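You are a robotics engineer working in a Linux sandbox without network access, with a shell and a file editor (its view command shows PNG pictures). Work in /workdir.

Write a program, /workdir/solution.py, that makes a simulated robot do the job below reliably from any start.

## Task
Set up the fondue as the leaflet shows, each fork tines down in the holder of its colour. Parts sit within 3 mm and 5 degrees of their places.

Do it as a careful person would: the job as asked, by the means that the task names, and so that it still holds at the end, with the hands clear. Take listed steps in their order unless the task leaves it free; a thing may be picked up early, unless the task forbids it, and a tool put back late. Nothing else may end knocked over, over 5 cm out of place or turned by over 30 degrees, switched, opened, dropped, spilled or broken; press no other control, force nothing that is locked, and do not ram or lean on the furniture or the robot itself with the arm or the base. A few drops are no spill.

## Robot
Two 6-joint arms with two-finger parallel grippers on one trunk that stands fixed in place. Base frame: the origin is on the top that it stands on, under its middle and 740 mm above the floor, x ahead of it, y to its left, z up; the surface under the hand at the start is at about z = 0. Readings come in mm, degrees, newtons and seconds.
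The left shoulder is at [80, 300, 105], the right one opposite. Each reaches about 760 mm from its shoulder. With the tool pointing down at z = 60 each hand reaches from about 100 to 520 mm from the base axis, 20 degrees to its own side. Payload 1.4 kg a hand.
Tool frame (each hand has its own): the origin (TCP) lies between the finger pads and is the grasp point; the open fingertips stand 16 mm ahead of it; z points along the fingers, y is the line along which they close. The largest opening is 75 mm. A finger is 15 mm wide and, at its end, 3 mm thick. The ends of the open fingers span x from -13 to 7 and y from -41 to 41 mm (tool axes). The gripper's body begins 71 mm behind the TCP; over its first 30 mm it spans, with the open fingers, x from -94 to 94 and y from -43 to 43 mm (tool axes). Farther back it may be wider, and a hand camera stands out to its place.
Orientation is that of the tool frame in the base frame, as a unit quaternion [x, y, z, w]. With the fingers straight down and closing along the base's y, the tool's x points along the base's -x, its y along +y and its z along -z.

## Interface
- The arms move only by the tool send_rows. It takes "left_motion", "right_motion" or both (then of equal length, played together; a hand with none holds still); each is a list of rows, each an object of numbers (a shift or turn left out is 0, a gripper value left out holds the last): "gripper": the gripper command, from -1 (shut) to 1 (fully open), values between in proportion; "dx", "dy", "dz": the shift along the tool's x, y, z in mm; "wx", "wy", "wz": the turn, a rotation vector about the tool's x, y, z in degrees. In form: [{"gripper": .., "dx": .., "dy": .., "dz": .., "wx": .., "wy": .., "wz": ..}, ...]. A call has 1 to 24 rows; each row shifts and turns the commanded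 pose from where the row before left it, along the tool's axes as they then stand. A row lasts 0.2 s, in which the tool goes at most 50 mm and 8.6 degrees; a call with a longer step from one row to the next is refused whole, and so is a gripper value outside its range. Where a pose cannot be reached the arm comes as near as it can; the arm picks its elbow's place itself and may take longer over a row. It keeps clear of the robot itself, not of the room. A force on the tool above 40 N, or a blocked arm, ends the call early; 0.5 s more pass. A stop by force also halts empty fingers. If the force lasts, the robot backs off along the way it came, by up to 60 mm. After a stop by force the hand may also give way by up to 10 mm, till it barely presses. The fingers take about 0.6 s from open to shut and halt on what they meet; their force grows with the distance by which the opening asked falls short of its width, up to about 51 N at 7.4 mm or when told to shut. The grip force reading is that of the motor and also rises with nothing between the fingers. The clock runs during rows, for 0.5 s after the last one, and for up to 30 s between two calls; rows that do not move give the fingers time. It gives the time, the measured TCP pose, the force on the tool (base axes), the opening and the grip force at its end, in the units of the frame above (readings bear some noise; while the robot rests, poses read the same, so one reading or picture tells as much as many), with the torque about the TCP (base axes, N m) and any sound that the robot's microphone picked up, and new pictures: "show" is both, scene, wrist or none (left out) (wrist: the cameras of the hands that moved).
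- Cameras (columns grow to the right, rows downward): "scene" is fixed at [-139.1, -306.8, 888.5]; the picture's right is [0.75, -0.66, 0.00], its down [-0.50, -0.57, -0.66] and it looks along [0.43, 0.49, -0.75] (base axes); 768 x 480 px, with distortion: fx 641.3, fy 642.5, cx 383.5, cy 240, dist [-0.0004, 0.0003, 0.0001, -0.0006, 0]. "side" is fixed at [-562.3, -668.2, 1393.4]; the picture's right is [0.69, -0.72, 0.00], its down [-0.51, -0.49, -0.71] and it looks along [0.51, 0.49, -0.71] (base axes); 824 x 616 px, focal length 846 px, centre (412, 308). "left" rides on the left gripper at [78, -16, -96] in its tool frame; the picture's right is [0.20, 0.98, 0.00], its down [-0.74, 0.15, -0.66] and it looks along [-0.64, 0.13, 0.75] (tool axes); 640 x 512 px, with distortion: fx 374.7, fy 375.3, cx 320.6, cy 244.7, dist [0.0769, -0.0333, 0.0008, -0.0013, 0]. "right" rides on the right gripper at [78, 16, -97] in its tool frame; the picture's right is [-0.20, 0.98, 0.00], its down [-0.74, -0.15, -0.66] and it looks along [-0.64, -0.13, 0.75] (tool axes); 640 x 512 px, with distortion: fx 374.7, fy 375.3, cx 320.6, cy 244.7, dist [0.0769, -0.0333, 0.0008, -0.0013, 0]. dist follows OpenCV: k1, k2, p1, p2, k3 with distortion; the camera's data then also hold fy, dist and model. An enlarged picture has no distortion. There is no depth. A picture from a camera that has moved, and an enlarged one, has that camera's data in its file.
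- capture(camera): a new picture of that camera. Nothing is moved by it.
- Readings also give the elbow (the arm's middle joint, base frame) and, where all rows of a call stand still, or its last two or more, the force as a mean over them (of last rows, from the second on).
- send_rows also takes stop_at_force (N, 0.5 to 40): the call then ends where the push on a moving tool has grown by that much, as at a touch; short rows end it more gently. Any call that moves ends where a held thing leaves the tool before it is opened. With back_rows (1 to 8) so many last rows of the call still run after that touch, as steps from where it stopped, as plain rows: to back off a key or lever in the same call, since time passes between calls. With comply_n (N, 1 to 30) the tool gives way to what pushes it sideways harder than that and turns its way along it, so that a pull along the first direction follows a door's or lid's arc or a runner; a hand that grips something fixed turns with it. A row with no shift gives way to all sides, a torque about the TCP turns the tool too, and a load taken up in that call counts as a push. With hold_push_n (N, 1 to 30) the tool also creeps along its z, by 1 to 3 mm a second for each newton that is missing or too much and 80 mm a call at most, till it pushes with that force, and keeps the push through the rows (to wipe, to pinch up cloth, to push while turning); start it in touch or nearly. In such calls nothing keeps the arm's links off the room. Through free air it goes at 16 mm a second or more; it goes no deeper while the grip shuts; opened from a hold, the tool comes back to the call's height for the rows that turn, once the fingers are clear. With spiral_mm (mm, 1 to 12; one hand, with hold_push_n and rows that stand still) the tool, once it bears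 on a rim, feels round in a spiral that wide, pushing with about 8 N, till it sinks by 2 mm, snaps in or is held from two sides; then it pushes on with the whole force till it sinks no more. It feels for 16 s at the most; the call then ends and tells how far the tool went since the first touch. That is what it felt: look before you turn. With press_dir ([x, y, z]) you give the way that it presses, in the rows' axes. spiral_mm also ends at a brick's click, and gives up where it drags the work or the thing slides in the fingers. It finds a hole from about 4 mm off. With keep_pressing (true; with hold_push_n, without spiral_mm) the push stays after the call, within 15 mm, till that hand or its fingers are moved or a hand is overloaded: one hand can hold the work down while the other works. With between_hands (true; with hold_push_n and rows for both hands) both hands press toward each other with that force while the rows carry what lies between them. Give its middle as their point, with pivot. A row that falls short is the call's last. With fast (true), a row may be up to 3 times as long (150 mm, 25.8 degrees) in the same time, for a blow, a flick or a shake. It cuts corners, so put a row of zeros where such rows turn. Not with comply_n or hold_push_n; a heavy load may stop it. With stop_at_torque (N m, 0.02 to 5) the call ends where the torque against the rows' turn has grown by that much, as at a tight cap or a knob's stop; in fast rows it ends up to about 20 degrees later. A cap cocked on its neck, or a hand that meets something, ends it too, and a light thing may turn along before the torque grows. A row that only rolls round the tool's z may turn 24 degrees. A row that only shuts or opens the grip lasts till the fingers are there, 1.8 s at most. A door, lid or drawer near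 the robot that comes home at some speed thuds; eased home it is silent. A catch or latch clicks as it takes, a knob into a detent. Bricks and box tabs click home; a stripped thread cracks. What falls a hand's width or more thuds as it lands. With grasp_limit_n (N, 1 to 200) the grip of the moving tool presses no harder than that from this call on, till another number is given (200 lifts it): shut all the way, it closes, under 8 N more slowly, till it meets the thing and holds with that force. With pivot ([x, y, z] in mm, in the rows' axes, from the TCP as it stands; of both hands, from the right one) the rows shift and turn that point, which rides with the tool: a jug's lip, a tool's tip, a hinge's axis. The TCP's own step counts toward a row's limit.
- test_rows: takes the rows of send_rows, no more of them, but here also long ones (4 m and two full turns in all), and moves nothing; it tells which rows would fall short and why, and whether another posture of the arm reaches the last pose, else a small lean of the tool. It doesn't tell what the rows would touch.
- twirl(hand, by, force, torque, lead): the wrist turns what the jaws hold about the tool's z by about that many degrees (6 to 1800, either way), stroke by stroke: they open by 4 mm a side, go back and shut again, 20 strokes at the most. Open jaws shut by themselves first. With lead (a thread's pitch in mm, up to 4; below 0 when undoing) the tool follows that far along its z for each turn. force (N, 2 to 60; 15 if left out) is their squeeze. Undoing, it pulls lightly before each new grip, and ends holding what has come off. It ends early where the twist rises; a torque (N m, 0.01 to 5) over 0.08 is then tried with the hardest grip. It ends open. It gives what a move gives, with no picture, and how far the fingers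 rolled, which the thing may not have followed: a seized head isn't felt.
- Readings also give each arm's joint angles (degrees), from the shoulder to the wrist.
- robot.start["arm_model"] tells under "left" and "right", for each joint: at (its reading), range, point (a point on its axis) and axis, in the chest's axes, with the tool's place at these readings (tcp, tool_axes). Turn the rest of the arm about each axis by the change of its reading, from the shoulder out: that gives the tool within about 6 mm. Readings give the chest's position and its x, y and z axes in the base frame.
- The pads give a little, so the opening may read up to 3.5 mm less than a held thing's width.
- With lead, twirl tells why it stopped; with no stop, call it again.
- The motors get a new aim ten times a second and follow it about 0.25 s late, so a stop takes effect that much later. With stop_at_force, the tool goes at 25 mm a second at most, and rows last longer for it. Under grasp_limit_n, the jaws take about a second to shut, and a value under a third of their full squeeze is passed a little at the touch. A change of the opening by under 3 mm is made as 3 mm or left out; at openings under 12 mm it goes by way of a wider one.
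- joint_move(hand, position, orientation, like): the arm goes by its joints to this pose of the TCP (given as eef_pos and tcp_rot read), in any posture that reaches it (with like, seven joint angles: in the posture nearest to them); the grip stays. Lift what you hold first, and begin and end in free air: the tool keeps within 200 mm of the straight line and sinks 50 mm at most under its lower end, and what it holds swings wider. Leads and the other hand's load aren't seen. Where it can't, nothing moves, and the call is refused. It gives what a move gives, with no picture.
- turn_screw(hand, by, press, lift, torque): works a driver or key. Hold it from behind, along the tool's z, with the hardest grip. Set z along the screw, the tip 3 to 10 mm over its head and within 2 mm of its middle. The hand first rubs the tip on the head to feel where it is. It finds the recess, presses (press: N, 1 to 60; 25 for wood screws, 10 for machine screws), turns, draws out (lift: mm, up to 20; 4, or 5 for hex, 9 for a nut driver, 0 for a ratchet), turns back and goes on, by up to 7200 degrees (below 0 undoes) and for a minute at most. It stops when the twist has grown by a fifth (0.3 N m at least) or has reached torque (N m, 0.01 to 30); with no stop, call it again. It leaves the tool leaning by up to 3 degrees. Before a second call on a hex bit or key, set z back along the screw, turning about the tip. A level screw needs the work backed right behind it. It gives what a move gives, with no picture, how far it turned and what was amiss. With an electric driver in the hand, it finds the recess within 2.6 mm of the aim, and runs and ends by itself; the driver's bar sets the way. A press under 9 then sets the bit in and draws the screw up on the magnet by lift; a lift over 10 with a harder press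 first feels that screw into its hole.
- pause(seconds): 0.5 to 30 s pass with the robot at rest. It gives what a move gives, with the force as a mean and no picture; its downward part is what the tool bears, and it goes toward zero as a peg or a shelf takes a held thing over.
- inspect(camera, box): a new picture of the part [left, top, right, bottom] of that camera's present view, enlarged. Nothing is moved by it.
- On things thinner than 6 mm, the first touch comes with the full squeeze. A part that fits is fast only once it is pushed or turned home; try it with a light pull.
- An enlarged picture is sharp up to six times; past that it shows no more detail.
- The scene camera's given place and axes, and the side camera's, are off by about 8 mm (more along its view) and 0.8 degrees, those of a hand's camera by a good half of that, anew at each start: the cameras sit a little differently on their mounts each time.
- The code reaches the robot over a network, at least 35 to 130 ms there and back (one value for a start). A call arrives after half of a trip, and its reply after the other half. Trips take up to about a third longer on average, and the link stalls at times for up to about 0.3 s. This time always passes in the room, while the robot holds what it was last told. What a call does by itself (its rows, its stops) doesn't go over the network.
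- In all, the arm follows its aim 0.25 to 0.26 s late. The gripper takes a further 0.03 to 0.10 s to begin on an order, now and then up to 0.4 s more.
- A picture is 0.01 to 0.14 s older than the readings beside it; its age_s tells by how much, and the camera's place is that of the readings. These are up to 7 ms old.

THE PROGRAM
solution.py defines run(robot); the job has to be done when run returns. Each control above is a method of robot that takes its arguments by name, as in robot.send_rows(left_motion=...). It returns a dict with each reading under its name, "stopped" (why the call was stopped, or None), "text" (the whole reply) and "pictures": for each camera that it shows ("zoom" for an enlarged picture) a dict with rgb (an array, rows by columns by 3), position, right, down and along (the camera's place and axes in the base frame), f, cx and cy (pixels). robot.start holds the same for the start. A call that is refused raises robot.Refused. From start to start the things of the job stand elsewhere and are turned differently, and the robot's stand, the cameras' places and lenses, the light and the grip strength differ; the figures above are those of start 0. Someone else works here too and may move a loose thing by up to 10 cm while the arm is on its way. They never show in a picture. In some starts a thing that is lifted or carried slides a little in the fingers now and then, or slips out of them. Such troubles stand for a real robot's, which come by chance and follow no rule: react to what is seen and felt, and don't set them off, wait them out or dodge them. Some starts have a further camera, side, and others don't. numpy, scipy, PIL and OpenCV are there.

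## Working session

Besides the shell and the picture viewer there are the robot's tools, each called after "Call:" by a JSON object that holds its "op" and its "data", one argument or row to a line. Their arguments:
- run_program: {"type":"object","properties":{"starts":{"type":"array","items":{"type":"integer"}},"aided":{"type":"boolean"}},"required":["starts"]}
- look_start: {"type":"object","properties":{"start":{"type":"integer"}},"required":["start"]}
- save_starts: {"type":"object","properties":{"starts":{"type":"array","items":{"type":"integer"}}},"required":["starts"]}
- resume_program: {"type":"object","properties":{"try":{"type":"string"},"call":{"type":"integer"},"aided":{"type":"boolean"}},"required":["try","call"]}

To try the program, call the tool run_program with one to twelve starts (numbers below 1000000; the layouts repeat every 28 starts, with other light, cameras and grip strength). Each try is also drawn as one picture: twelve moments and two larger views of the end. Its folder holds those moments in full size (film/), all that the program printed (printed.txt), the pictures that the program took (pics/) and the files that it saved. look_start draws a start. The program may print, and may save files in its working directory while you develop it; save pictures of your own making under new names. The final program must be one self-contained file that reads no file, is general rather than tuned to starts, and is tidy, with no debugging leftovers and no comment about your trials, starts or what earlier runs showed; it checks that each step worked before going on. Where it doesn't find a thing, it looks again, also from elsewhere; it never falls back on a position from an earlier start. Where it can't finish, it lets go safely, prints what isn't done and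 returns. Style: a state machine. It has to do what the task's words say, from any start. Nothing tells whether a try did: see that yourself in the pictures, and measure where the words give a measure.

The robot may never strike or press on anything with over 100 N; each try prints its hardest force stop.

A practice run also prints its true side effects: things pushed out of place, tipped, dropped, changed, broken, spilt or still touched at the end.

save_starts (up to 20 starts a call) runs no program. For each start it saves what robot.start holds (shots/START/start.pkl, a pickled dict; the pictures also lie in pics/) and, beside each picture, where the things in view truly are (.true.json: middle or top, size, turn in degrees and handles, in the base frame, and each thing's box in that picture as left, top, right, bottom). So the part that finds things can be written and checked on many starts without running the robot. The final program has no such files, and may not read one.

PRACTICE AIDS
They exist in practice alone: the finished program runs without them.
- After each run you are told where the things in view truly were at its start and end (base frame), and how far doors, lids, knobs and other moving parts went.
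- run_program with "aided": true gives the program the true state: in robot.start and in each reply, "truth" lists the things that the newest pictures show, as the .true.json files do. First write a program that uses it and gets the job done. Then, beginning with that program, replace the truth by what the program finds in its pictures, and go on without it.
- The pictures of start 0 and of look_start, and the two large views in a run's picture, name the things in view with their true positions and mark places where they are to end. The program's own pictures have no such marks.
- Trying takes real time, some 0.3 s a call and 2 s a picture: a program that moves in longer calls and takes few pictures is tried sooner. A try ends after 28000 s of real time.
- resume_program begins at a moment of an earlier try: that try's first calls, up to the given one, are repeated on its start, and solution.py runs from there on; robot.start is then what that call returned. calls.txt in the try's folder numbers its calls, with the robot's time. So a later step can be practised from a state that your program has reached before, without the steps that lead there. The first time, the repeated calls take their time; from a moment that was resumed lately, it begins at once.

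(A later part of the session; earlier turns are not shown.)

```bash
cd /workdir/dev/src; cat a_geom.py b_shapes.py c_belief.py
```

```text
import collections
import functools
import itertools

import cv2
import numpy as np
from scipy import ndimage
from scipy.spatial import ConvexHull, KDTree
from scipy.spatial.transform import Rotation

RAD = np.pi / 180
UP = np.array([0.0, 0.0, 1.0])


# ---------------------------------------------------------------- poses (4x4 matrices or stacks of them; mm, degrees)

def pose(R=np.eye(3), p=(0, 0, 0)):
    T = np.zeros((*np.broadcast_shapes(np.shape(R)[:-2], np.shape(p)[:-1]), 4, 4))
    T[..., :3, :3], T[..., :3, 3], T[..., 3, 3] = R, p, 1
    return T


def at(x, y, z):
    return pose(p=np.stack(np.broadcast_arrays(x, y, z), -1))


def up(height):
    return at(0, 0, height)


def about(axis, angle):
    angle, i, j = np.asarray(angle) * RAD, (axis + 1) % 3, (axis + 2) % 3
    T = np.zeros((*angle.shape, 4, 4))
    T[..., axis, axis] = T[..., 3, 3] = 1
    T[..., i, i] = T[..., j, j] = np.cos(angle)
    T[..., j, i], T[..., i, j] = np.sin(angle), -np.sin(angle)
    return T


def rx(angle):
    return about(0, angle)


def ry(angle):
    return about(1, angle)


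def rz(angle):
    return about(2, angle)


def turn(vector):
    return cv2.Rodrigues(np.asarray(vector, float) * RAD)[0]


def turn_of(R):
    return Rotation.from_matrix(R).as_rotvec() / RAD


def inv(T):
    R = np.swapaxes(T[..., :3, :3], -1, -2)
    return pose(R, -(R @ T[..., :3, 3:])[..., 0])


def tidy(T):
    u, _, v = np.linalg.svd(T[:3, :3])
    return pose(u @ v, T[:3, 3])


def carry(T, points):
    return np.asarray(points) @ np.swapaxes(T[..., :3, :3], -1, -2) + (T[..., None, :3, 3] if T.ndim > 2 else T[:3, 3])


def change(A, B):
    """Shift and turn (about A's origin, in the outer axes) that take pose A to pose B."""
    return np.r_[B[:3, 3] - A[:3, 3], turn_of(B[:3, :3] @ A[:3, :3].T)]


def changed(T, step):
    return pose(turn(step[3:]) @ T[:3, :3], T[:3, 3] + step[:3])


def lever(arm):
    """Takes a small shift and turn about one point to the same about a point that lies arm further."""
    M = np.eye(6)
    M[:3, 3:] = np.cross(np.eye(3), arm).T * RAD
    return M


def both(R):
    """Turns the axes of a shift and turn."""
    return np.kron(np.eye(2), R[:3, :3])


def norm(v):
    return np.linalg.norm(v, axis=-1)


def unit(v):
    return v / np.maximum(norm(v), 1e-9)[..., None]


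def angle_between(a, b):
    return np.arccos(np.clip((unit(a) * unit(b)).sum(-1), -1, 1)) / RAD


def bearing(v):
    return np.arctan2(v[..., 1], v[..., 0]) / RAD


def wrap(angle, period=360):
    return (angle + period / 2) % period - period / 2


def polar(radius, angle, z=0.0):
    return np.stack(np.broadcast_arrays(radius * np.cos(angle * RAD), radius * np.sin(angle * RAD), z), -1)


def grid(*axes):
    """All combinations of the axes' values, as one array for each axis."""
    return [values.ravel() for values in np.meshgrid(*axes, indexing="ij")]


# ---------------------------------------------------------------- shapes

def box(low, high, T=np.eye(4)):
    return carry(T, list(itertools.product(*zip(low, high))))


class Shape:
    """A thing's solids (upright tubes and convex hulls), the edges that a camera sees on it, and its colours."""

    def __init__(self, tubes=(), hulls=(), rings=(), walls=(), lines=(), marks=()):
        self.tubes = np.array(tubes, float).reshape(-1, 6)      # x, y, inner r, outer r, low z, high z
        self.hulls = [np.array(h, float) for h in hulls]
        self.planes = [np.unique(ConvexHull(h).equations.round(5), axis=0) for h in self.hulls]
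        self.rings = list(rings)                                # x, y, r, z
        self.walls = list(walls)                                # x, y, low r, low z, high r, high z
        self.lines = [np.array(ends, float) for ends in lines]
        self.marks = [(colour, np.array(points, float).reshape(-1, 3)) for colour, points in marks]
        bounds = self.hulls + [box((x - r, y - r, a), (x + r, y + r, b)) for x, y, _, r, a, b in self.tubes]
        self.low, self.high = np.vstack(bounds).min(0), np.vstack(bounds).max(0)
        self.middle, self.radius = (self.low + self.high) / 2, norm(self.high - self.low) / 2

    def edges(self, eye, spacing):
        """Points and tangents on the edges as seen from eye, in the shape's own frame."""
        points, tangents, lines = [], [], list(self.lines)
        for x, y, r, z in self.rings:
            angles = np.linspace(0, 360, max(8, int(2 * np.pi * r / spacing)), endpoint=False)
            points.append(polar(r, angles, z) + (x, y, 0))
            tangents.append(polar(1, angles + 90))
        for x, y, r0, z0, r1, z1 in self.walls:
            away, level_r = eye[:2] - (x, y), r0 + (r1 - r0) * (eye[2] - z0) / (z1 - z0)
            if norm(away) > 1.1 * abs(level_r):
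                for sign in (1, -1):
                    angle = bearing(away) + sign * np.arccos(level_r / norm(away)) / RAD
                    lines.append((polar(r0, angle, z0) + (x, y, 0), polar(r1, angle, z1) + (x, y, 0)))
        for a, b in lines:
            count = max(2, int(norm(b - a) / spacing))
            points.append(a + np.outer((np.arange(count) + 0.5) / count, b - a))
            tangents.append(np.tile(unit(b - a), (count, 1)))
        return np.vstack(points), np.vstack(tangents)

    def skin(self, spacing, growth=0.0):
        """Points all over the solids, so far apart at the origin and by growth more for each mm from it."""
        dense = list(self.hulls)
        for x, y, inner, outer, low, high in self.tubes:
            r, z, angle = grid([outer, inner], np.r_[low, high, low:high:spacing / 2], np.arange(0, 360, 4.0))
            dense.append(polar(r, angle, z) + (x, y, 0))
        a, b = grid(np.linspace(0, 1, 17), np.linspace(0, 1, 17))
        shares = np.c_[a, b, 1 - a - b][a + b <= 1]
        shares = shares[np.argsort(shares.min(1), kind="stable")]
        dense += [(shares @ h[ConvexHull(h).simplices]).swapaxes(0, 1).reshape(-1, 3) for h in self.hulls]
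        dense, kept = np.vstack(dense), []
        while len(dense):
            kept.append(dense[0])
            dense = dense[norm(dense - dense[0]) > spacing + growth * norm(dense[0])]
        return np.array(kept)

    def surface(self):
        return self.skin(min(9, self.radius / 7) if self.radius < 100 else 16)

    def hides(self, points, eye, grow):
        """Which points the solids, grown by so much, hide from eye."""
        ray = eye - points
        ray[np.abs(ray) < 1e-6] = 1e-6
        hidden = np.zeros(len(points), bool)
        if len(self.tubes):
            x, y, inner, outer, low, high = self.tubes.T[:, :, None]
            px, py = points[:, 0] - x, points[:, 1] - y
            a = ray[:, 0] ** 2 + ray[:, 1] ** 2
            b, c = px * ray[:, 0] + py * ray[:, 1], px ** 2 + py ** 2
            root = np.sqrt(np.maximum(b * b - a * (c - (outer + grow) ** 2), 0))
            ends = (low - grow - points[:, 2]) / ray[:, 2], (high + grow - points[:, 2]) / ray[:, 2]
            t0 = np.maximum(np.maximum((-b - root) / a, np.minimum(*ends)), 0)
            t1 = np.minimum(np.minimum((-b + root) / a, np.maximum(*ends)), 1)
            widest = np.maximum(a * t0 * t0 + 2 * b * t0, a * t1 * t1 + 2 * b * t1) + c
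            hidden |= ((t1 > t0) & (widest > np.maximum(inner - grow, 0) ** 2)).any(0)
        for planes in self.planes:
            slope = ray @ planes[:, :3].T
            t = (grow - points @ planes[:, :3].T - planes[:, 3]) / np.where(slope == 0, 1e-9, slope)
            hidden |= np.where(slope < 0, t, 0).max(1).clip(0) < np.where(slope >= 0, t, 1).min(1).clip(None, 1)
        return hidden

    def distance(self, points, within=45):
        """Distance of each point from the solids (below zero inside), up to within."""
        result = np.full(points.shape[:-1], float(within))
        near = ((points > self.low - within) & (points < self.high + within)).all(-1)
        points, nearest = points[near], result[near]
        for x, y, inner, outer, low, high in self.tubes:
            r = np.hypot(points[:, 0] - x, points[:, 1] - y)
            across = np.maximum(r - outer, inner - r) if inner else r - outer
            along = np.maximum(points[:, 2] - high, low - points[:, 2])
            nearest = np.minimum(nearest, np.hypot(across.clip(0), along.clip(0)) + np.maximum(across, along).clip(None, 0))
        for planes in self.planes:
            nearest = np.minimum(nearest, (planes[:, :3] @ points.T + planes[:, 3:]).max(0))
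        result[near] = nearest
        return result
# ---------------------------------------------------------------- the parts of the set (z = 0 is what each stands on)

def chain(points):
    return list(zip(points, points[1:]))


def outline(x, y, z, T=np.eye(4)):
    return chain(carry(T, [(-x, -y, z), (x, -y, z), (x, y, z), (-x, y, z), (-x, -y, z)]))


def wall(x, y, r, low, high):
    return x, y, r, low, r, high


def circle(r, z, count=12, start=0.0):
    return polar(r, start + np.arange(count) * 360 / count, z)


COLOURS = ("blue", "yellow", "green", "white")
SLATE_TOP, SOCKET_TOP, HOLDER_FLOOR, HOLDER_TOP = 12.0, 24.0, 14.0, 67.0
SEAT = -25.0
LEG_ANGLES = (90, 210, 330)
LEGS = circle(56, 0, 3, LEG_ANGLES[0])[:, :2]
SOCKETS = LEGS + (SEAT, 0)
HOLDERS = [(82.0, y) for y in (-57.0, -19.0, 19.0, 57.0)]

SLATE = Shape(
    tubes=[(SEAT, 0, 29.7, 32.5, SLATE_TOP, 17.5), *[(x, y, 0, 8.4, SLATE_TOP, SOCKET_TOP) for x, y in SOCKETS],
           *[(x, y, 0, r, z, HOLDER_TOP) for x, y in HOLDERS for r, z in ((8.9, SLATE_TOP), (10.3, 56))]],
    hulls=[box((-104.5, -79.5, 0.5), (104.5, 79.5, 11.6))],
    rings=[(SEAT, 0, 30.1, 17.8), (SEAT, 0, 29.3, SLATE_TOP), (SEAT, 0, 32.8, SLATE_TOP),
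           *[(x, y, 8.7, z) for x, y in SOCKETS for z in (SLATE_TOP, SOCKET_TOP)],
           *[(x, y, 10.4, z) for x, y in HOLDERS for z in (55.7, HOLDER_TOP)]],
    walls=[*[wall(x, y, 8.6, SLATE_TOP, SOCKET_TOP) for x, y in SOCKETS],
           *[wall(x, y, *sizes) for x, y in HOLDERS for sizes in ((9, SLATE_TOP, 55), (10.4, 56, HOLDER_TOP))]],
    lines=outline(104.8, 79.8, 11.6) + outline(104.8, 79.8, 0.3),
    marks=[("dark", np.column_stack(grid([-95, -45, -5, 45], [-70, -15, 15, 70], [SLATE_TOP]))),
           ("brass", np.vstack([circle(6.5, SOCKET_TOP, 4) + (x, y, 0) for x, y in SOCKETS])),
           ("painted", np.vstack([circle(8, HOLDER_TOP, 4) + (x, y, 0) for x, y in HOLDERS]))])

BURNER = Shape(
    tubes=[(0, 0, 0, 27.7, 1, 22), (0, 0, 0, 24.5, 22, 31), (0, 0, 0, 23.5, 31, 32)],
    rings=[(0, 0, 27.6, 0.5), (0, 0, 28, 22), (0, 0, 24.5, 24), (0, 0, 24.5, 31), (0, 0, 23.5, 32), (0, 0, 12, 32.1)],
    walls=[wall(0, 0, 28, 2, 22)],
    marks=[("dark", circle(7, 32.1, 6)), ("plain", circle(18, 32.1))])

FLAME_RING = Shape(
    tubes=[(0, 0, 13.8, 27.5, 8, 11), (0, 0, 25, 27.8, 0.3, 9)],
    rings=[(0, 0, 28, 0), (0, 0, 27.7, 11), (0, 0, 13.8, 11), *[(x, y, 2.7, 11.1) for x, y, _ in circle(21, 0, 8)]],
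    walls=[wall(0, 0, 28, 0, 9)],
    marks=[("brass", circle(21, 11.1, 8, 22.5)), ("not brass", np.vstack([circle(6, 11.1, 4), circle(38, 11.1)]))])

STAND = Shape(
    tubes=[(0, 0, 36, 62, 60, 64), *[(x, y, 0, 3.7, 0.5, 60) for x, y in LEGS]],
    hulls=[box((50.5, -5.5, 64), (59, 5.5, 70.3), rz(a)) for a in LEG_ANGLES],
    rings=[*[(0, 0, r, z) for r in (36, 62) for z in (60, 64)], *[(x, y, 3.6, 0.2) for x, y in LEGS]],
    walls=[wall(x, y, 3.85, 0, 60) for x, y in LEGS],
    marks=[("dark", circle(46, 64.1))])

POT = Shape(
    tubes=[*[(0, 0, 44.6 + 0.107 * (z + 7), 46.7 + 0.107 * z, max(z, 1), z + 7) for z in range(0, 56, 7)], (0, 0, 0, 45, 1, 4)],
    hulls=[box((-15.5, 53, 41), (15.5, 69, 47), rz(a)) for a in (0, 180)],
    rings=[(0, 0, 53, 56), (0, 0, 50.3, 56), (0, 0, 47, 2.9)],
    walls=[(0, 0, 47, 2, 53, 56)],
    lines=[line for a in (0, 180) for z in (41, 47)
           for line in chain(carry(rz(a), [(-15.5, 54, z), (-15.5, 69, z), (15.5, 69, z), (15.5, 54, z)]))],
    marks=[("cream", circle(32, 56.1)), ("red", circle(51.7, 56.1)), ("red", np.column_stack(grid([-8, 8], [-62, 62], [47.1])))])

GUARD = Shape(
    tubes=[(0, 0, 31.8, 34, 14, 24), (0, 0, 45, 56, 6.9, 8.9), (0, 0, 40, 47, 9, 11.5), (0, 0, 34, 40, 11.5, 14), (0, 0, 47, 49, 0.5, 7)],
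    rings=[(0, 0, 56, 6.9), (0, 0, 56, 8.9), (0, 0, 34, 16.1), (0, 0, 34, 24), (0, 0, 31.8, 24), (0, 0, 31.8, 13.9)],
    walls=[wall(0, 0, 34, 16.1, 24)],
    marks=[("plain", circle(46, 12.5))])

LID = Shape(
    tubes=[(0, 0, 0, 36, 5.6, 8.7), (0, 0, 0, 18, 8, 11.5), (0, 0, 0, 4.8, 11, 20), (0, 0, 0, 10.8, 19.8, 28), (0, 0, 0, 30, 0.5, 6)],
    rings=[(0, 0, 36, 5.6), (0, 0, 36, 8.7), (0, 0, 10.85, 19.8), (0, 0, 10.85, 28)],
    walls=[wall(0, 0, 10.85, 19.8, 28), wall(0, 0, 4.8, 13, 19.8)],
    marks=[("red", circle(27, 10)), ("dark", circle(5, 28.5, 4))])


def fork_shape(colour):
    """A fork stands on its tines."""
    return Shape(
        tubes=[(0, 0, 0, 5.8, 98, 155), (0, 0, 0, 1.6, 2, 98)],
        rings=[(0, 0, 6, 98), (0, 0, 5, 156.3)],
        walls=[wall(0, 0, 6, 98, 155), wall(0, 0, 1.75, 23, 94), (0, 0, 3, 94, 6, 98)],
        marks=[(colour, np.column_stack(grid([0], [0], np.linspace(103, 151, 6)))),
               ("not " + colour, np.column_stack(grid([-15, 15], [0], [80, 110, 125, 140, 170])))])


# ---------------------------------------------------------------- the robot

@functools.cache
def fingers(gap):
    hulls, lines = [], []
    for side in (1, -1):
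        def spots(*points):
            return np.array([(x, side * (gap / 2 + y), z) for x, y, z in points])
        hulls += [spots(*[(x, y, 16) for x in (7, -5) for y in (0, 2.5)], (7, 0, -11), (7, 7.3, -11), (-29, 0, -11), (-29, 4, -11)),
                  spots((7, 0, -11), (7, 7.3, -11), (-29, 0, -11), (-29, 4, -11), (-50, 1, -35), (-50, 9, -35),
                        *[(x, y, z) for x in (7, -72) for y, z in ((2, -48), (23.5, -50), (2, -66), (23.5, -66))])]
        lines += [spots((7, 2.58, 15), (7, 6.8, -8.6)), spots((7, 8.1, -13.2), (6.8, 23.6, -50)), spots((6.5, 0.5, 16), (6.5, 2, 16))]
        if gap > 60:
            lines += [spots((-5.8, -0.4, 14), (-41.4, 1.6, -25)), spots((5, 0, 16), (-3, 0, 16))]
    return Shape(hulls=hulls, lines=lines)


def camera_housing(side):
    return Shape(hulls=[box((55, -16 * side - 24, -135), (104, -16 * side + 24, -80)), box((0, -30, -150), (60, 30, -105))])


PALM = Shape(hulls=[box((-94, -43, -100), (7, 43, -66)), box((-94, -55, -66), (-70, 55, -48))])
LINKS = [Shape([(0, 0, 0, 50, -105, 45)]), Shape([(0, 0, 0, 45, -35, 300)]), Shape([(-50, 0, 0, 48, -35, 70), (-60, 0, 0, 38, 70, 280)]),
         Shape([(0, 0, 0, 48, -35, 105)]), Shape([(0, 0, 0, 40, -30, 70)])]
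MAST = Shape([(0, 0, 0, 50, 0, 80), (0, 0, 0, 30, 80, 900)])
# ---------------------------------------------------------------- what is believed: a tree of frames and a Kalman filter

class Frame:
    """A pose within a parent frame, with the shape that stands there, if any."""

    def __init__(self, T=np.eye(4), parent=None, shape=None, grow=-0.25):
        self.T, self.parent, self.shape, self.grow = np.array(T), parent, shape, grow
        self.slots = np.zeros(0, int)

    @property
    def world(self):
        return self.T if self.parent is None else self.parent.world @ self.T

    def lineage(self):
        return [self] + (self.parent.lineage() if self.parent else [])

    def slopes(self):
        """How each of the frame's unknowns shifts and turns it, in its parent's axes."""
        return np.eye(6)

    def correct(self, step):
        self.T = changed(self.T, step)


class Belief:
    """The joint covariance of the errors of all frames that are not known exactly."""

    MODEL_ERROR = np.array([0.15, 0.15, 0.15, 0.12, 0.12, 0.12])

    def __init__(self):
        self.frames, self.cov = [], np.zeros((0, 0))

    def add(self, frame, sigmas):
        frame.slots = len(self.cov) + np.arange(len(sigmas))
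        self.frames.append(frame)
        self.cov = np.pad(self.cov, (0, len(sigmas)))
        self.loosen(frame.slots, sigmas)
        return frame

    def loosen(self, slots, doubt, keep=1.0):
        """Keeps this share of the errors in these slots and adds new ones (sigmas or a covariance)."""
        self.cov[slots] *= np.reshape(keep, (-1, 1))
        self.cov[:, slots] *= keep
        self.cov[np.ix_(slots, slots)] += doubt if np.ndim(doubt) == 2 else np.diag(np.square(doubt))

    def link(self, thing, base):
        """How the unknowns shift and turn a thing against a base frame, in the room's axes."""
        H, origin = np.zeros((6, len(self.cov))), thing.world[:3, 3]
        for sign, end in ((1, thing), (-1, base)):
            for frame in end.lineage() if end else []:
                if len(frame.slots):
                    axes = both(frame.parent.world) if frame.parent else np.eye(6)
                    H[:, frame.slots] += sign * lever(origin - frame.world[:3, 3]) @ axes @ frame.slopes()
        return H

    def doubt(self, thing, base=None):
        H = self.link(thing, base)
        return H @ self.cov @ H.T

    def hand_over(self, thing, parent):
        """Makes a thing ride on another frame."""
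        back = inv(parent.world) if parent else np.eye(4)
        H = both(back) @ self.link(thing, parent)
        self.cov[thing.slots] = H @ self.cov
        self.cov[:, thing.slots] = self.cov @ H.T
        thing.T, thing.parent = back @ thing.world, parent

    def measure(self, H, information, pull):
        gain = self.cov @ H.T @ np.linalg.inv(np.eye(6) + information @ H @ self.cov @ H.T)
        self.cov = self.cov - gain @ information @ H @ self.cov
        self.cov = (self.cov + self.cov.T) / 2
        step = gain @ pull
        for frame in self.frames:
            frame.correct(step[frame.slots])

    def learn(self, fit):
        size = np.repeat([norm(fit.step[:3]), norm(fit.step[3:])], 3)
        damping = np.linalg.inv(np.eye(6) + fit.information @ np.diag(self.MODEL_ERROR ** 2 + (0.03 * size) ** 2))
        self.measure(self.link(fit.thing, fit.view), damping @ fit.information, damping @ (fit.information + fit.firmness) @ fit.step)

    def level(self, thing, base, height):
        """Takes it as given that a thing stands upright at this height."""
        information = np.diag([0, 0, 10, 25, 25, 0])
        T = thing.world
        self.measure(self.link(thing, base), information, information @ np.r_[0, 0, height - T[2, 3], np.cross(T[:3, 2], UP) / RAD])
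```

```bash
cd /workdir/dev/src; cat d_see.py e_find.py f_arm.py
```

```text
# ---------------------------------------------------------------- pictures, and fitting shapes to their edges

def camera_pose(picture):
    return tidy(pose(np.c_[picture["right"], picture["down"], picture["along"]], picture["position"]))


def in_sight(points, eye, things):
    """Which points none of these things hides from eye."""
    seen = np.ones(len(points), bool)
    for thing in things:
        T = thing.world
        rays, middle = points[seen] - eye, carry(T, thing.shape.middle) - eye
        share = np.clip(rays @ middle / (rays * rays).sum(1), 0, 1)
        passing = norm(rays * share[:, None] - middle) < thing.shape.radius + 5
        if passing.any():
            passing[passing] = thing.shape.hides(carry(inv(T), rays[passing] + eye), carry(inv(T), eye), thing.grow)
            seen[seen] = ~passing
    return seen


class View(Frame):
    """A picture, taken by a camera's frame among the robot's parts that block its sight."""

    def __init__(self, picture, camera, blockers):
        super().__init__(parent=camera)
        eye = self.world[:3, 3]
        self.blockers = [b for b in blockers if b.shape.distance(carry(inv(b.world), [eye]))[0] > 5]
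        self.rgb = picture["rgb"]
        self.f = np.array([picture["f"], picture.get("fy", picture["f"])])
        self.centre = np.array([picture["cx"], picture["cy"]])
        self.dist = picture.get("dist", np.zeros(5))
        self.size = np.array(self.rgb.shape[1::-1])
        self.levels = [cv2.GaussianBlur(np.sqrt(self.rgb.astype(np.float32) + 4) * 16, (0, 0), 0.7)]
        for _ in range(3):
            self.levels.append(cv2.pyrDown(self.levels[-1]))

    def project(self, points):
        """Pixels and depths of points in the room."""
        local = carry(inv(self.world), points)
        depth = local[..., 2]
        a, b = (np.clip(local[..., i] / np.maximum(depth, 1), -1.2, 1.2) for i in (0, 1))
        k1, k2, p1, p2, _ = self.dist
        r = a * a + b * b
        gain = 1 + k1 * r + k2 * r * r
        bent = np.stack([a * gain + 2 * p1 * a * b + p2 * (r + 2 * a * a), b * gain + 2 * p2 * a * b + p1 * (r + 2 * b * b)], -1)
        return bent * self.f + self.centre, depth

    def sees(self, points, things=()):
        """Which points lie in the picture, hidden neither by the robot nor by these things."""
        pixels, depth = self.project(points)
        seen = (depth > 20) & (pixels > 3).all(-1) & (pixels < self.size - 4).all(-1)
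        seen[seen] = in_sight(points[seen], self.world[:3, 3], [*self.blockers, *things])
        return seen

    def shows(self, thing, others):
        """The share of a thing's edges that lies in the picture with nothing else before it."""
        points = thing.shape.edges(carry(inv(thing.world), self.world[:3, 3]), 4)[0]
        return self.sees(carry(thing.world, points), others).mean()

    def sample(self, pixels, level=0):
        flat = (pixels.reshape(-1, pixels.shape[-2], 2) / 2 ** level).astype(np.float32)
        values = cv2.remap(self.levels[level], flat, None, cv2.INTER_LINEAR, borderMode=cv2.BORDER_REPLICATE)
        return values.reshape(*pixels.shape[:-1], 3)

    def colours(self, points, things=()):
        """The colours of those of the points that can be seen."""
        points = points[self.sees(points, things)]
        return self.sample(self.project(points)[0][None])[0] if len(points) else np.zeros((0, 3))


class Trace:
    """The visible edge points of a thing in a view."""

    def __init__(self, view, thing, others, spacing=6):
        T, eye = thing.world, view.world[:3, 3]
        scale = norm(carry(T, thing.shape.middle) - eye) / view.f[0]
        points, tangents = thing.shape.edges(carry(inv(T), eye), max(spacing * scale, 1.0))
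        points, tangents = carry(T, points), tangents @ T[:3, :3].T
        keep = view.sees(points, others) & (np.abs((unit(points - eye) * tangents).sum(1)) < 0.985)
        self.view, self.keep, self.points = view, keep, points[keep]
        self.pixels = view.project(self.points)[0]
        self.along = unit(view.project(self.points + 0.1 * tangents[keep])[0] - self.pixels)
        self.normal = self.along[:, ::-1] * (1, -1)
        pull = ((view.project(self.points + 0.1 * np.eye(3)[:, None])[0] - self.pixels) * self.normal).sum(2).T / 0.1
        self.slopes = np.c_[pull, np.cross(self.points - T[:3, 3], pull) * RAD]     # pixels for each mm and degree

    def search(self, reach, count=5):
        """Offsets and strengths of the clearest picture edges within reach across each point."""
        level = int(np.clip(np.ceil(np.log2(reach / 20)), 0, 3))
        step = 2 ** level
        across = np.arange(-int(reach / step) - 2, int(reach / step) + 3) * step
        along = np.array([-2.5, -1.25, 0, 1.25, 2.5]) * min(step, 2)
        spots = (self.pixels[:, None, None] + along[:, None, None] * self.along[:, None, None]
                 + across[:, None] * self.normal[:, None, None])
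        values = self.view.sample(spots, level)
        rise = norm(((values[:, :, 2:] - values[:, :, :-2]) / 2).mean(1))
        sideways = norm(values[:, -1, 1:-1] - values[:, 0, 1:-1]) / (along[-1] - along[0]) * step
        left, mid, right = rise[:, :-2], rise[:, 1:-1], rise[:, 2:]
        peak = (mid > left) & (mid >= right) & (sideways[:, 1:-1] < 0.7 * mid)
        offset = across[2:-2] + step * 0.5 * (right - left) / np.maximum(2 * mid - left - right, 1e-6)
        above = np.maximum(mid - np.clip(2.2 * np.percentile(rise, 25), 1.0, 4.0), 0)
        strength = peak * above / (above + 4)
        best = np.argsort(-strength, 1)[:, :count]
        return np.take_along_axis(offset, best, 1), np.take_along_axis(strength, best, 1), step


class Fit:
    """The step (with a prior covariance, sought over spread) that lays a thing's edges on those in a view."""

    POINT_SHARE = 0.2       # neighbouring edge points err alike, so each counts for only so much
    STRAY = 0.08            # the weight of the chance that a point has no edge in the picture

    def __init__(self, view, thing, others, prior, spread=None, starts=24):
        self.view, self.thing, self.others = view, thing, others
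        self.firmness, self.information = np.linalg.inv(prior + 1e-6 * np.eye(6)), np.zeros((6, 6))
        self.step, self.share, self.count, self.gain = np.zeros(6), 0.0, 0, 0.0
        spread = prior if spread is None else np.linalg.inv(self.firmness + np.diag(np.power(spread, -2.0)))
        for _ in range(6):
            reach = self.improve(spread, starts)
            if reach <= 5:
                break
            spread, starts = spread / 9 + (reach > 12) * self.cov * 8 / 9, max(1, starts // 3)
        if reach:
            self.improve(self.cov, 1)

    @property
    def cov(self):
        return np.linalg.inv(self.firmness + self.information)

    @property
    def placed(self):
        return Frame(changed(self.thing.world, self.step), shape=self.thing.shape)

    def improve(self, spread, starts):
        placed = self.placed
        trace = Trace(self.view, placed, [placed, *self.others])
        self.count = len(trace.points)
        if self.count < 8:
            self.share = 0.0
            return 0
        J = trace.slopes
        reach = np.clip(2.5 * np.percentile(np.sqrt(((J @ spread) * J).sum(1)), 80), 4, 150)
        offsets, strengths, fine = trace.search(reach)
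        steps = np.random.default_rng(0).normal(size=(starts, 6)) @ np.linalg.cholesky(spread + 1e-9 * np.eye(6)).T
        steps[0] = 0
        squares = (J[:, :, None] * J[:, None, :]).reshape(len(J), -1)
        for width in np.r_[np.geomspace(max(reach / 4, fine), 0.8 * fine, 8), [0.8 * fine] * 3]:
            miss = (offsets - (steps @ J.T)[:, :, None]) / width
            match = strengths * np.exp(-0.5 * np.minimum(miss * miss, 60))
            total = match.sum(2) + self.STRAY
            weight = self.POINT_SHARE * match / total[:, :, None] / width ** 2
            information = (weight.sum(2) @ squares).reshape(starts, 6, 6)
            pull = (weight * offsets).sum(2) @ J - self.firmness @ self.step
            steps = np.linalg.solve(information + self.firmness, pull[:, :, None])[:, :, 0]
        moved = steps + self.step
        gain = self.POINT_SHARE * np.log(total / self.STRAY).sum(1) - 0.5 * ((moved @ self.firmness) * moved).sum(1)
        best = gain.argmax()
        self.step = change(self.thing.world, changed(placed.world, steps[best]))
        self.information, self.gain, self.share = information[best], gain[best], (total[best] > 2 * self.STRAY).mean()
        return reach
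# ---------------------------------------------------------------- finding a thing anywhere on the table

# Each colour's ranges of brightness, of red over green and of green over blue, as logarithms against the table's own.
TINTS = {"dark": ((-9, -0.35), (-0.2, 0.22), (-0.2, 0.22)), "plain": ((-9, 9), (-0.2, 0.22), (-0.25, 0.25)),
         "white": ((0.08, 9), (-0.15, 0.15), (-0.15, 0.15)), "cream": ((-0.6, 9), (0, 0.22), (0.02, 0.32)),
         "red": ((-9, 9), (0.25, 9), (-0.15, 0.4)), "brass": ((-9, 9), (0, 0.5), (0.35, 9)),
         "yellow": ((-0.45, 9), (-0.15, 0.35), (0.4, 9)), "green": ((-9, 9), (-9, -0.25), (0.15, 9)),
         "blue": ((-9, 9), (-9, 0), (-9, -0.28)), "table": ((-0.42, 0.22), (-0.1, 0.1), (-0.13, 0.13))}
TABLE_STEP, TABLE_SIZE = 20.0, (34, 62)
TABLE = np.column_stack(grid(*map(np.arange, TABLE_SIZE), [0])) * TABLE_STEP + (40, -440, 0)
CELL = 3.0


def has_colour(values, table, colour):
    if colour == "painted":
        return np.any([has_colour(values, table, each) for each in COLOURS], 0)
    if colour.startswith("not "):
        return ~has_colour(values, table, colour[4:])
    ratios = (values / table) ** 2
    tint = np.log(np.stack([ratios.mean(-1), ratios[..., 0] / ratios[..., 1], ratios[..., 1] / ratios[..., 2]], -1))
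    low, high = np.transpose(TINTS[colour])
    return ((tint > low) & (tint < high)).all(-1)


def colour_match(view, table, thing, others):
    """The share of a thing's visible marks that have their colour, in the group that does worst; the first has to show."""
    groups = [has_colour(view.colours(carry(thing.world, points), others), table, colour) for colour, points in thing.shape.marks]
    return min(group.mean() for group in groups if len(group) >= 3) if len(groups[0]) >= 3 else 0


def likely_poses(view, table, thing, others, count=3):
    """The poses on the table in which a thing best matches a view's colours and the run of its edges."""
    eye = view.world[:3, 3]
    spots = TABLE[view.sees(TABLE) & (norm(TABLE - eye) < 1.9 * view.f[0])]
    if len(spots) < 4:
        return []
    turns = rz(thing.table_turns) @ thing.at_rest
    above = carry(inv(thing.at_rest), 1000 * UP)
    edges, tangents = thing.shape.edges(above, thing.shape.radius / 7)
    shown = ~thing.shape.hides(edges, above, -0.25) & (np.abs(tangents @ unit(above)) < 0.2)
    edges, tangents = carry(turns, edges[shown]), tangents[shown] @ turns[:, :3, :3].swapaxes(1, 2)
    margin = int(norm(edges[0, :, :2]).max() / CELL) + 6
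    xs, ys = (np.arange(low - margin * CELL, high + (margin + 1) * CELL, CELL) for low, high in zip(spots.min(0), spots.max(0)[:2]))
    level = int(np.clip(np.log2(CELL * view.f[0] / np.median(norm(spots - eye))), 0, 2))

    @functools.cache
    def layer(z):
        """The picture laid flat at a height, and where it shows that height."""
        points = np.stack(np.broadcast_arrays(xs[:, None], ys, z), -1)
        few = points[1::3, 1::3]
        seen = view.sees(few.reshape(-1, 3), others).reshape(few.shape[:2]).astype(np.float32)
        return view.sample(view.project(points)[0], level), cv2.resize(seen, (len(ys), len(xs)))

    colours = np.zeros((len(turns), len(xs) - 2 * margin, len(ys) - 2 * margin), np.float32)
    for colour, points in thing.shape.marks:
        points = carry(turns, points)
        values, seen = layer(round(points[0, :, 2].mean()))
        match = cv2.dilate(has_colour(values, table, colour).astype(np.float32), np.ones((3, 3))) * seen + 0.45 * (1 - seen)
        match /= points.shape[1] * len(thing.shape.marks)
        for total, cells in zip(colours, np.rint(points[..., :2] / CELL).astype(int) + margin):
            for i, j in cells:
                total += match[i:i + total.shape[0], j:j + total.shape[1]]
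    kept = np.flatnonzero(colours > 0.66)
    kept = kept[np.argsort(-colours.flat[kept])[:50000]]
    k, i, j = np.unravel_index(kept, colours.shape)
    score = colours.flat[kept]

    heights = 4 * np.rint(edges[0, :, 2] / 4)
    cells = np.rint(edges[..., :2] / CELL).astype(int) + margin
    for z in np.unique(heights) if len(kept) else ():
        values, seen = layer(z)
        slope = cv2.Sobel(values, -1, 0, 1) + 1j * cv2.Sobel(values, -1, 1, 0)
        run = seen * (slope ** 2).sum(2) / ((np.abs(slope) ** 2).sum(2) + 60 ** 2)
        for n in np.flatnonzero(heights == z):
            across = (tangents[:, n, 1] + 1j * tangents[:, n, 0]) ** 2
            score += (run[i + cells[k, n, 0], j + cells[k, n, 1]] * across[k]).real / len(heights)

    poses, found = at(xs[i + margin], ys[j + margin], 0) @ turns[k], []
    while len(score) and score.max() > 1.05 and len(found) < count:
        found.append(poses[score.argmax()])
        score[(norm(poses[:, :2, 3] - found[-1][:2, 3]) < 15) & (angle_between(poses[:, :3, 0], found[-1][:3, 0]) < 90)] = 0
    return found
# ---------------------------------------------------------------- the arms

UPPER_ARM, FOREARM, FOREARM_BEND, WRIST_LINK, HAND_LENGTH, HAND_OFFSET = 264.0, 245.0, 60.0, 74.0, 166.6, 44.0
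LOWEST, HIGHEST = np.array([-140, -88, 29, -88, -88, -118]), np.array([140, 118, 175, 88, 88, 118])
JOINT_AXES = (2, 1, 1, 1, 0, 2)
LINK_WEIGHTS = ((0, (0, 0, 0)), (14, (0, 0, 132)), (10, (-55, 0, 122)), (4.7, (0, 0, 50)), (4, (0, 0, 40)), (8, (4, 0, 72)))
FULL_GAP = 75.0


def link_poses(q):
    """Poses of the six links and of the tool against the arm's foot."""
    q, T, poses = np.asarray(q), np.eye(4), []
    steps = (0, 0, 0), (20, 0, 0), (0, 0, UPPER_ARM), (-FOREARM_BEND, 0, FOREARM), (0, 0, WRIST_LINK), (0, 0, 0)
    for i, (step, axis) in enumerate(zip(steps, JOINT_AXES)):
        T = T @ at(*step) @ about(axis, q[..., i])
        poses.append(T)
    return [*poses, T @ at(HAND_OFFSET, 0, HAND_LENGTH)]


def joint_angles(T):
    """The joint angles for tool poses against the arm's foot; the elbow's is 0 where they are out of reach."""
    wrist = (T @ at(-HAND_OFFSET, 0, -HAND_LENGTH))[..., :3, 3]
    swing = bearing(wrist)
    R = rz(-swing) @ T
    yaw = -np.arcsin(np.clip(R[..., 1, 2], -1, 1)) / RAD
    pitch = wrap(np.arctan2(R[..., 0, 2], R[..., 2, 2]) / RAD - 150) + 150
    roll = bearing((rx(-yaw) @ ry(-pitch) @ R)[..., 0])
    out = norm(wrist[..., :2]) - 20 - WRIST_LINK * np.sin(pitch * RAD)
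    up = wrist[..., 2] - WRIST_LINK * np.cos(pitch * RAD)
    forearm = np.hypot(FOREARM, FOREARM_BEND)
    fold = (out ** 2 + up ** 2 - UPPER_ARM ** 2 - forearm ** 2) / (2 * UPPER_ARM * forearm)
    bend = np.arccos(np.clip(fold, -1, 1))
    shoulder = (np.arctan2(out, up) - np.arctan2(forearm * np.sin(bend), UPPER_ARM + forearm * np.cos(bend))) / RAD
    elbow = (bend + np.arctan2(FOREARM_BEND, FOREARM)) / RAD * (np.abs(fold) < 0.98)
    return np.stack([swing, shoulder, elbow, pitch - shoulder - elbow, yaw, roll], -1)


class Tool(Frame):
    """Where a hand truly is. Each joint differs from its reading by an offset, a bend under load, backlash and play."""

    OFFSET, BEND, LASH, PLAY, LOAD = (slice(i, min(i + 6, 25)) for i in range(0, 25, 6))
    PLAY_SIGMAS = np.array([0.06, 0.05, 0.05, 0.08, 0.08, 0.08])
    SIGMAS = np.r_[1.2, 1.2, 1.5, 2.2, 2.2, 2.2, 0, 0.04, 0.05, 0.25, 0.6, 0, [0.04] * 6, PLAY_SIGMAS, 0]

    def __init__(self, foot, read):
        super().__init__(parent=foot)
        self.values = np.zeros(25)
        self.values[self.BEND], self.values[self.LASH] = (0, 0.03, 0.04, 0.4, 1.2, 0), (-0.11, -0.01, 0, -0.02, -0.07, -0.03)
        self.read, self.heading, self.load_place = read, np.zeros(6), np.zeros(3)
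        self.correct(0)

    def torques(self, q):
        """Gravity's torques on the joints (N m): from the arm itself, and from each newton of a load."""
        poses = link_poses(q)
        origins, axes = (np.array([T[:3, k] for T, k in zip(poses, columns)]) for columns in ([3] * 6, JOINT_AXES))
        places = np.array([carry(T, place) for T, (_, place) in zip(poses, LINK_WEIGHTS)] + [carry(poses[6], self.load_place)])
        each = (np.cross(places[:, None] - origins, -UP) * axes).sum(2) / 1000
        return np.array([weight for weight, _ in LINK_WEIGHTS]) @ np.tril(each[:6]), each[6]

    def errors(self, q):
        own, load = self.torques(q)
        v = self.values
        return v[self.OFFSET] + v[self.BEND] * (own + v[self.LOAD] * load) + v[self.LASH] * self.heading + v[self.PLAY]

    def correct(self, step):
        self.values += step
        self.q = self.read + self.errors(self.read)
        self.poses = link_poses(self.q)
        self.T = self.poses[6]

    def slopes(self):
        J = np.array([np.r_[np.cross(T[:3, k], self.T[:3, 3] - T[:3, 3]) * RAD, T[:3, k]] for T, k in zip(self.poses, JOINT_AXES)]).T
        own, load = self.torques(self.read)
        return np.c_[J, J * (own + self.values[self.LOAD] * load), J * self.heading, J, J @ (self.values[self.BEND] * load)]

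    def follow(self, read, belief):
        moved, self.read = read - self.read, read
        self.heading = np.clip(self.heading + moved / 0.1, -1, 1)
        keep = np.exp(-np.sqrt(norm(moved) / 10))
        self.values[self.PLAY] *= keep
        belief.loosen(self.slots[self.PLAY], self.PLAY_SIGMAS * np.sqrt(1 - keep ** 2), keep)
        self.correct(0)

    def bear(self, weight, place, belief):
        self.values[self.LOAD], self.load_place = weight, place
        belief.loosen(self.slots[self.LOAD], [weight / 2], 0)
        self.correct(0)


class Stopped(Exception):
    """The robot ended a move early."""


class Arm:
    MOST_TRIM = np.array([7, 7, 7, 2.5, 2.5, 2.5])

    def __init__(self, robot, belief, name, team):
        self.robot, self.belief, self.name, self.team = robot, belief, name, team
        self.side = 1 if name == "left" else -1
        self.drawn_foot = at(60, 300 * self.side, 104.8)
        self.foot = belief.add(Frame(self.drawn_foot), (2, 2, 4, 0.7, 0.9, 0.2))
        self.command = self.read_pose(robot.start)
        self.tool = belief.add(Tool(self.foot, joint_angles(inv(self.drawn_foot) @ self.command)), Tool.SIGMAS)
        mount = inv(self.command) @ camera_pose(robot.start["pictures"][name])
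        self.camera = belief.add(Frame(mount, self.tool), (4, 3, 5.5, 0.35, 0.35, 0.35))
        self.body = PALM, camera_housing(self.side)
        self.body_skin = np.vstack([shape.skin(3, 0.2) for shape in self.body])
        self.held, self.grip, self.trim = None, None, np.zeros(6)
        self.note(robot.start)

    def read_pose(self, reply):
        return pose(Rotation.from_quat(reply[self.name + "_tcp_rot"]).as_matrix(), reply[self.name + "_eef_pos"])

    def note(self, reply):
        self.tool.follow(joint_angles(inv(self.drawn_foot) @ self.read_pose(reply)), self.belief)
        self.gap = reply[self.name + "_finger_gap"]

    def distrust(self):
        """Opens the calibration to correction again."""
        self.belief.loosen(self.tool.slots[Tool.OFFSET], 0.15 * Tool.SIGMAS[Tool.OFFSET])

    def parts(self, q=None, gap=None):
        """The fingers, the hand's body and the links, as they stand now or at other joint angles."""
        poses = self.tool.poses if q is None else link_poses(q)
        return [Frame(poses[6], self.foot, fingers(round(gap or self.gap, 1)), 1.0),
                *[Frame(poses[6], self.foot, shape, 2.0) for shape in self.body],
                *[Frame(T, self.foot, shape) for T, shape in zip(poses, LINKS)]]

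    def angles(self, poses):
        return joint_angles(inv(self.foot.world) @ poses)

    def leeway(self, q):
        """Degrees to the nearest joint limit."""
        read = q - self.tool.errors(self.tool.read)
        return np.minimum(read - LOWEST, HIGHEST - read).min(-1)

    def send(self, path, gap=None, **options):
        """Moves through these true joint angles, one row each."""
        commands = self.drawn_foot @ link_poses([q - self.tool.errors(q - self.tool.errors(q)) for q in path])[6]
        return self.play(commands, gap, **options)

    def play(self, commands, gap=None, **options):
        for first in range(0, len(commands), 24):
            rows = []
            for command in commands[first:first + 24]:
                step, self.command = inv(self.command) @ command, command
                rows.append(dict(zip(("dx", "dy", "dz", "wx", "wy", "wz"), np.r_[step[:3, 3], turn_of(step[:3, :3])].tolist())))
                if gap is not None:
                    rows[-1]["gripper"] = float(np.clip(2 * gap / FULL_GAP - 1, -1, 1))
            reply = self.robot.send_rows(**{self.name + "_motion": rows}, **options)
            for arm in self.team:
                arm.note(reply)
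            if reply["stopped"]:
                self.command, self.trim = self.read_pose(reply), np.zeros(6)
                raise Stopped(reply["stopped"])
        return reply

    def rest(self, rows=1, gap=None, **options):
        return self.play([self.command] * rows, gap, **options)

    def aimed(self):
        """The true joint angles that the present command asks for."""
        read = joint_angles(inv(self.drawn_foot) @ self.command)
        return read + self.tool.errors(read)

    def swing(self, stops, speed=1.0, gap=None, **options):
        """Moves the joints evenly to each of these true angles in turn, easing in and out."""
        path, start = [], self.aimed()
        for stop in stops:
            for count in itertools.count(1):
                shares = np.arange(count + 1) / count
                leg = start + np.outer(0.3 * shares + 0.35 * (1 - np.cos(np.pi * shares)), stop - start)
                T = link_poses(leg)[6]
                steps = inv(T[:-1]) @ T[1:]
                if norm(steps[:, :3, 3]).max() < 44 * speed and norm(turn_of(steps[:, :3, :3])).max() < 8 * speed:
                    break
            path, start = [*path, *leg[1:]], stop
        self.trim = np.zeros(6)
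        return self.send(path, gap, **options)

    def slide(self, goal, pace=6.0, **options):
        """Moves the tool straight to a true pose, by so many mm in each row."""
        start = self.foot.world @ link_poses(self.aimed())[6]
        way = change(start, changed(goal, self.trim))
        count = int(max(norm(way[:3]) / pace, norm(way[3:]) / min(pace / 2, 6))) + 1
        return self.send(self.angles(np.array([changed(start, way * (i + 1) / count) for i in range(count)])), **options)

    def settle(self, goal, point, within, tries=4, **options):
        """Slides to a true pose and trims till a point that rides with the tool is within so many mm of its place."""
        for _ in range(tries):
            self.slide(goal, **options)
            error = change(self.tool.world @ at(*point), goal @ at(*point))
            if norm(error[:3]) < within and norm(error[3:]) < 0.5 + within:
                break
            step = lever(-goal[:3, :3] @ point) @ (error * (0.7, 0.7, 0.7, 0.5, 0.5, 0.5))
            self.trim = np.clip(self.trim + step, -self.MOST_TRIM, self.MOST_TRIM)
        return error
```

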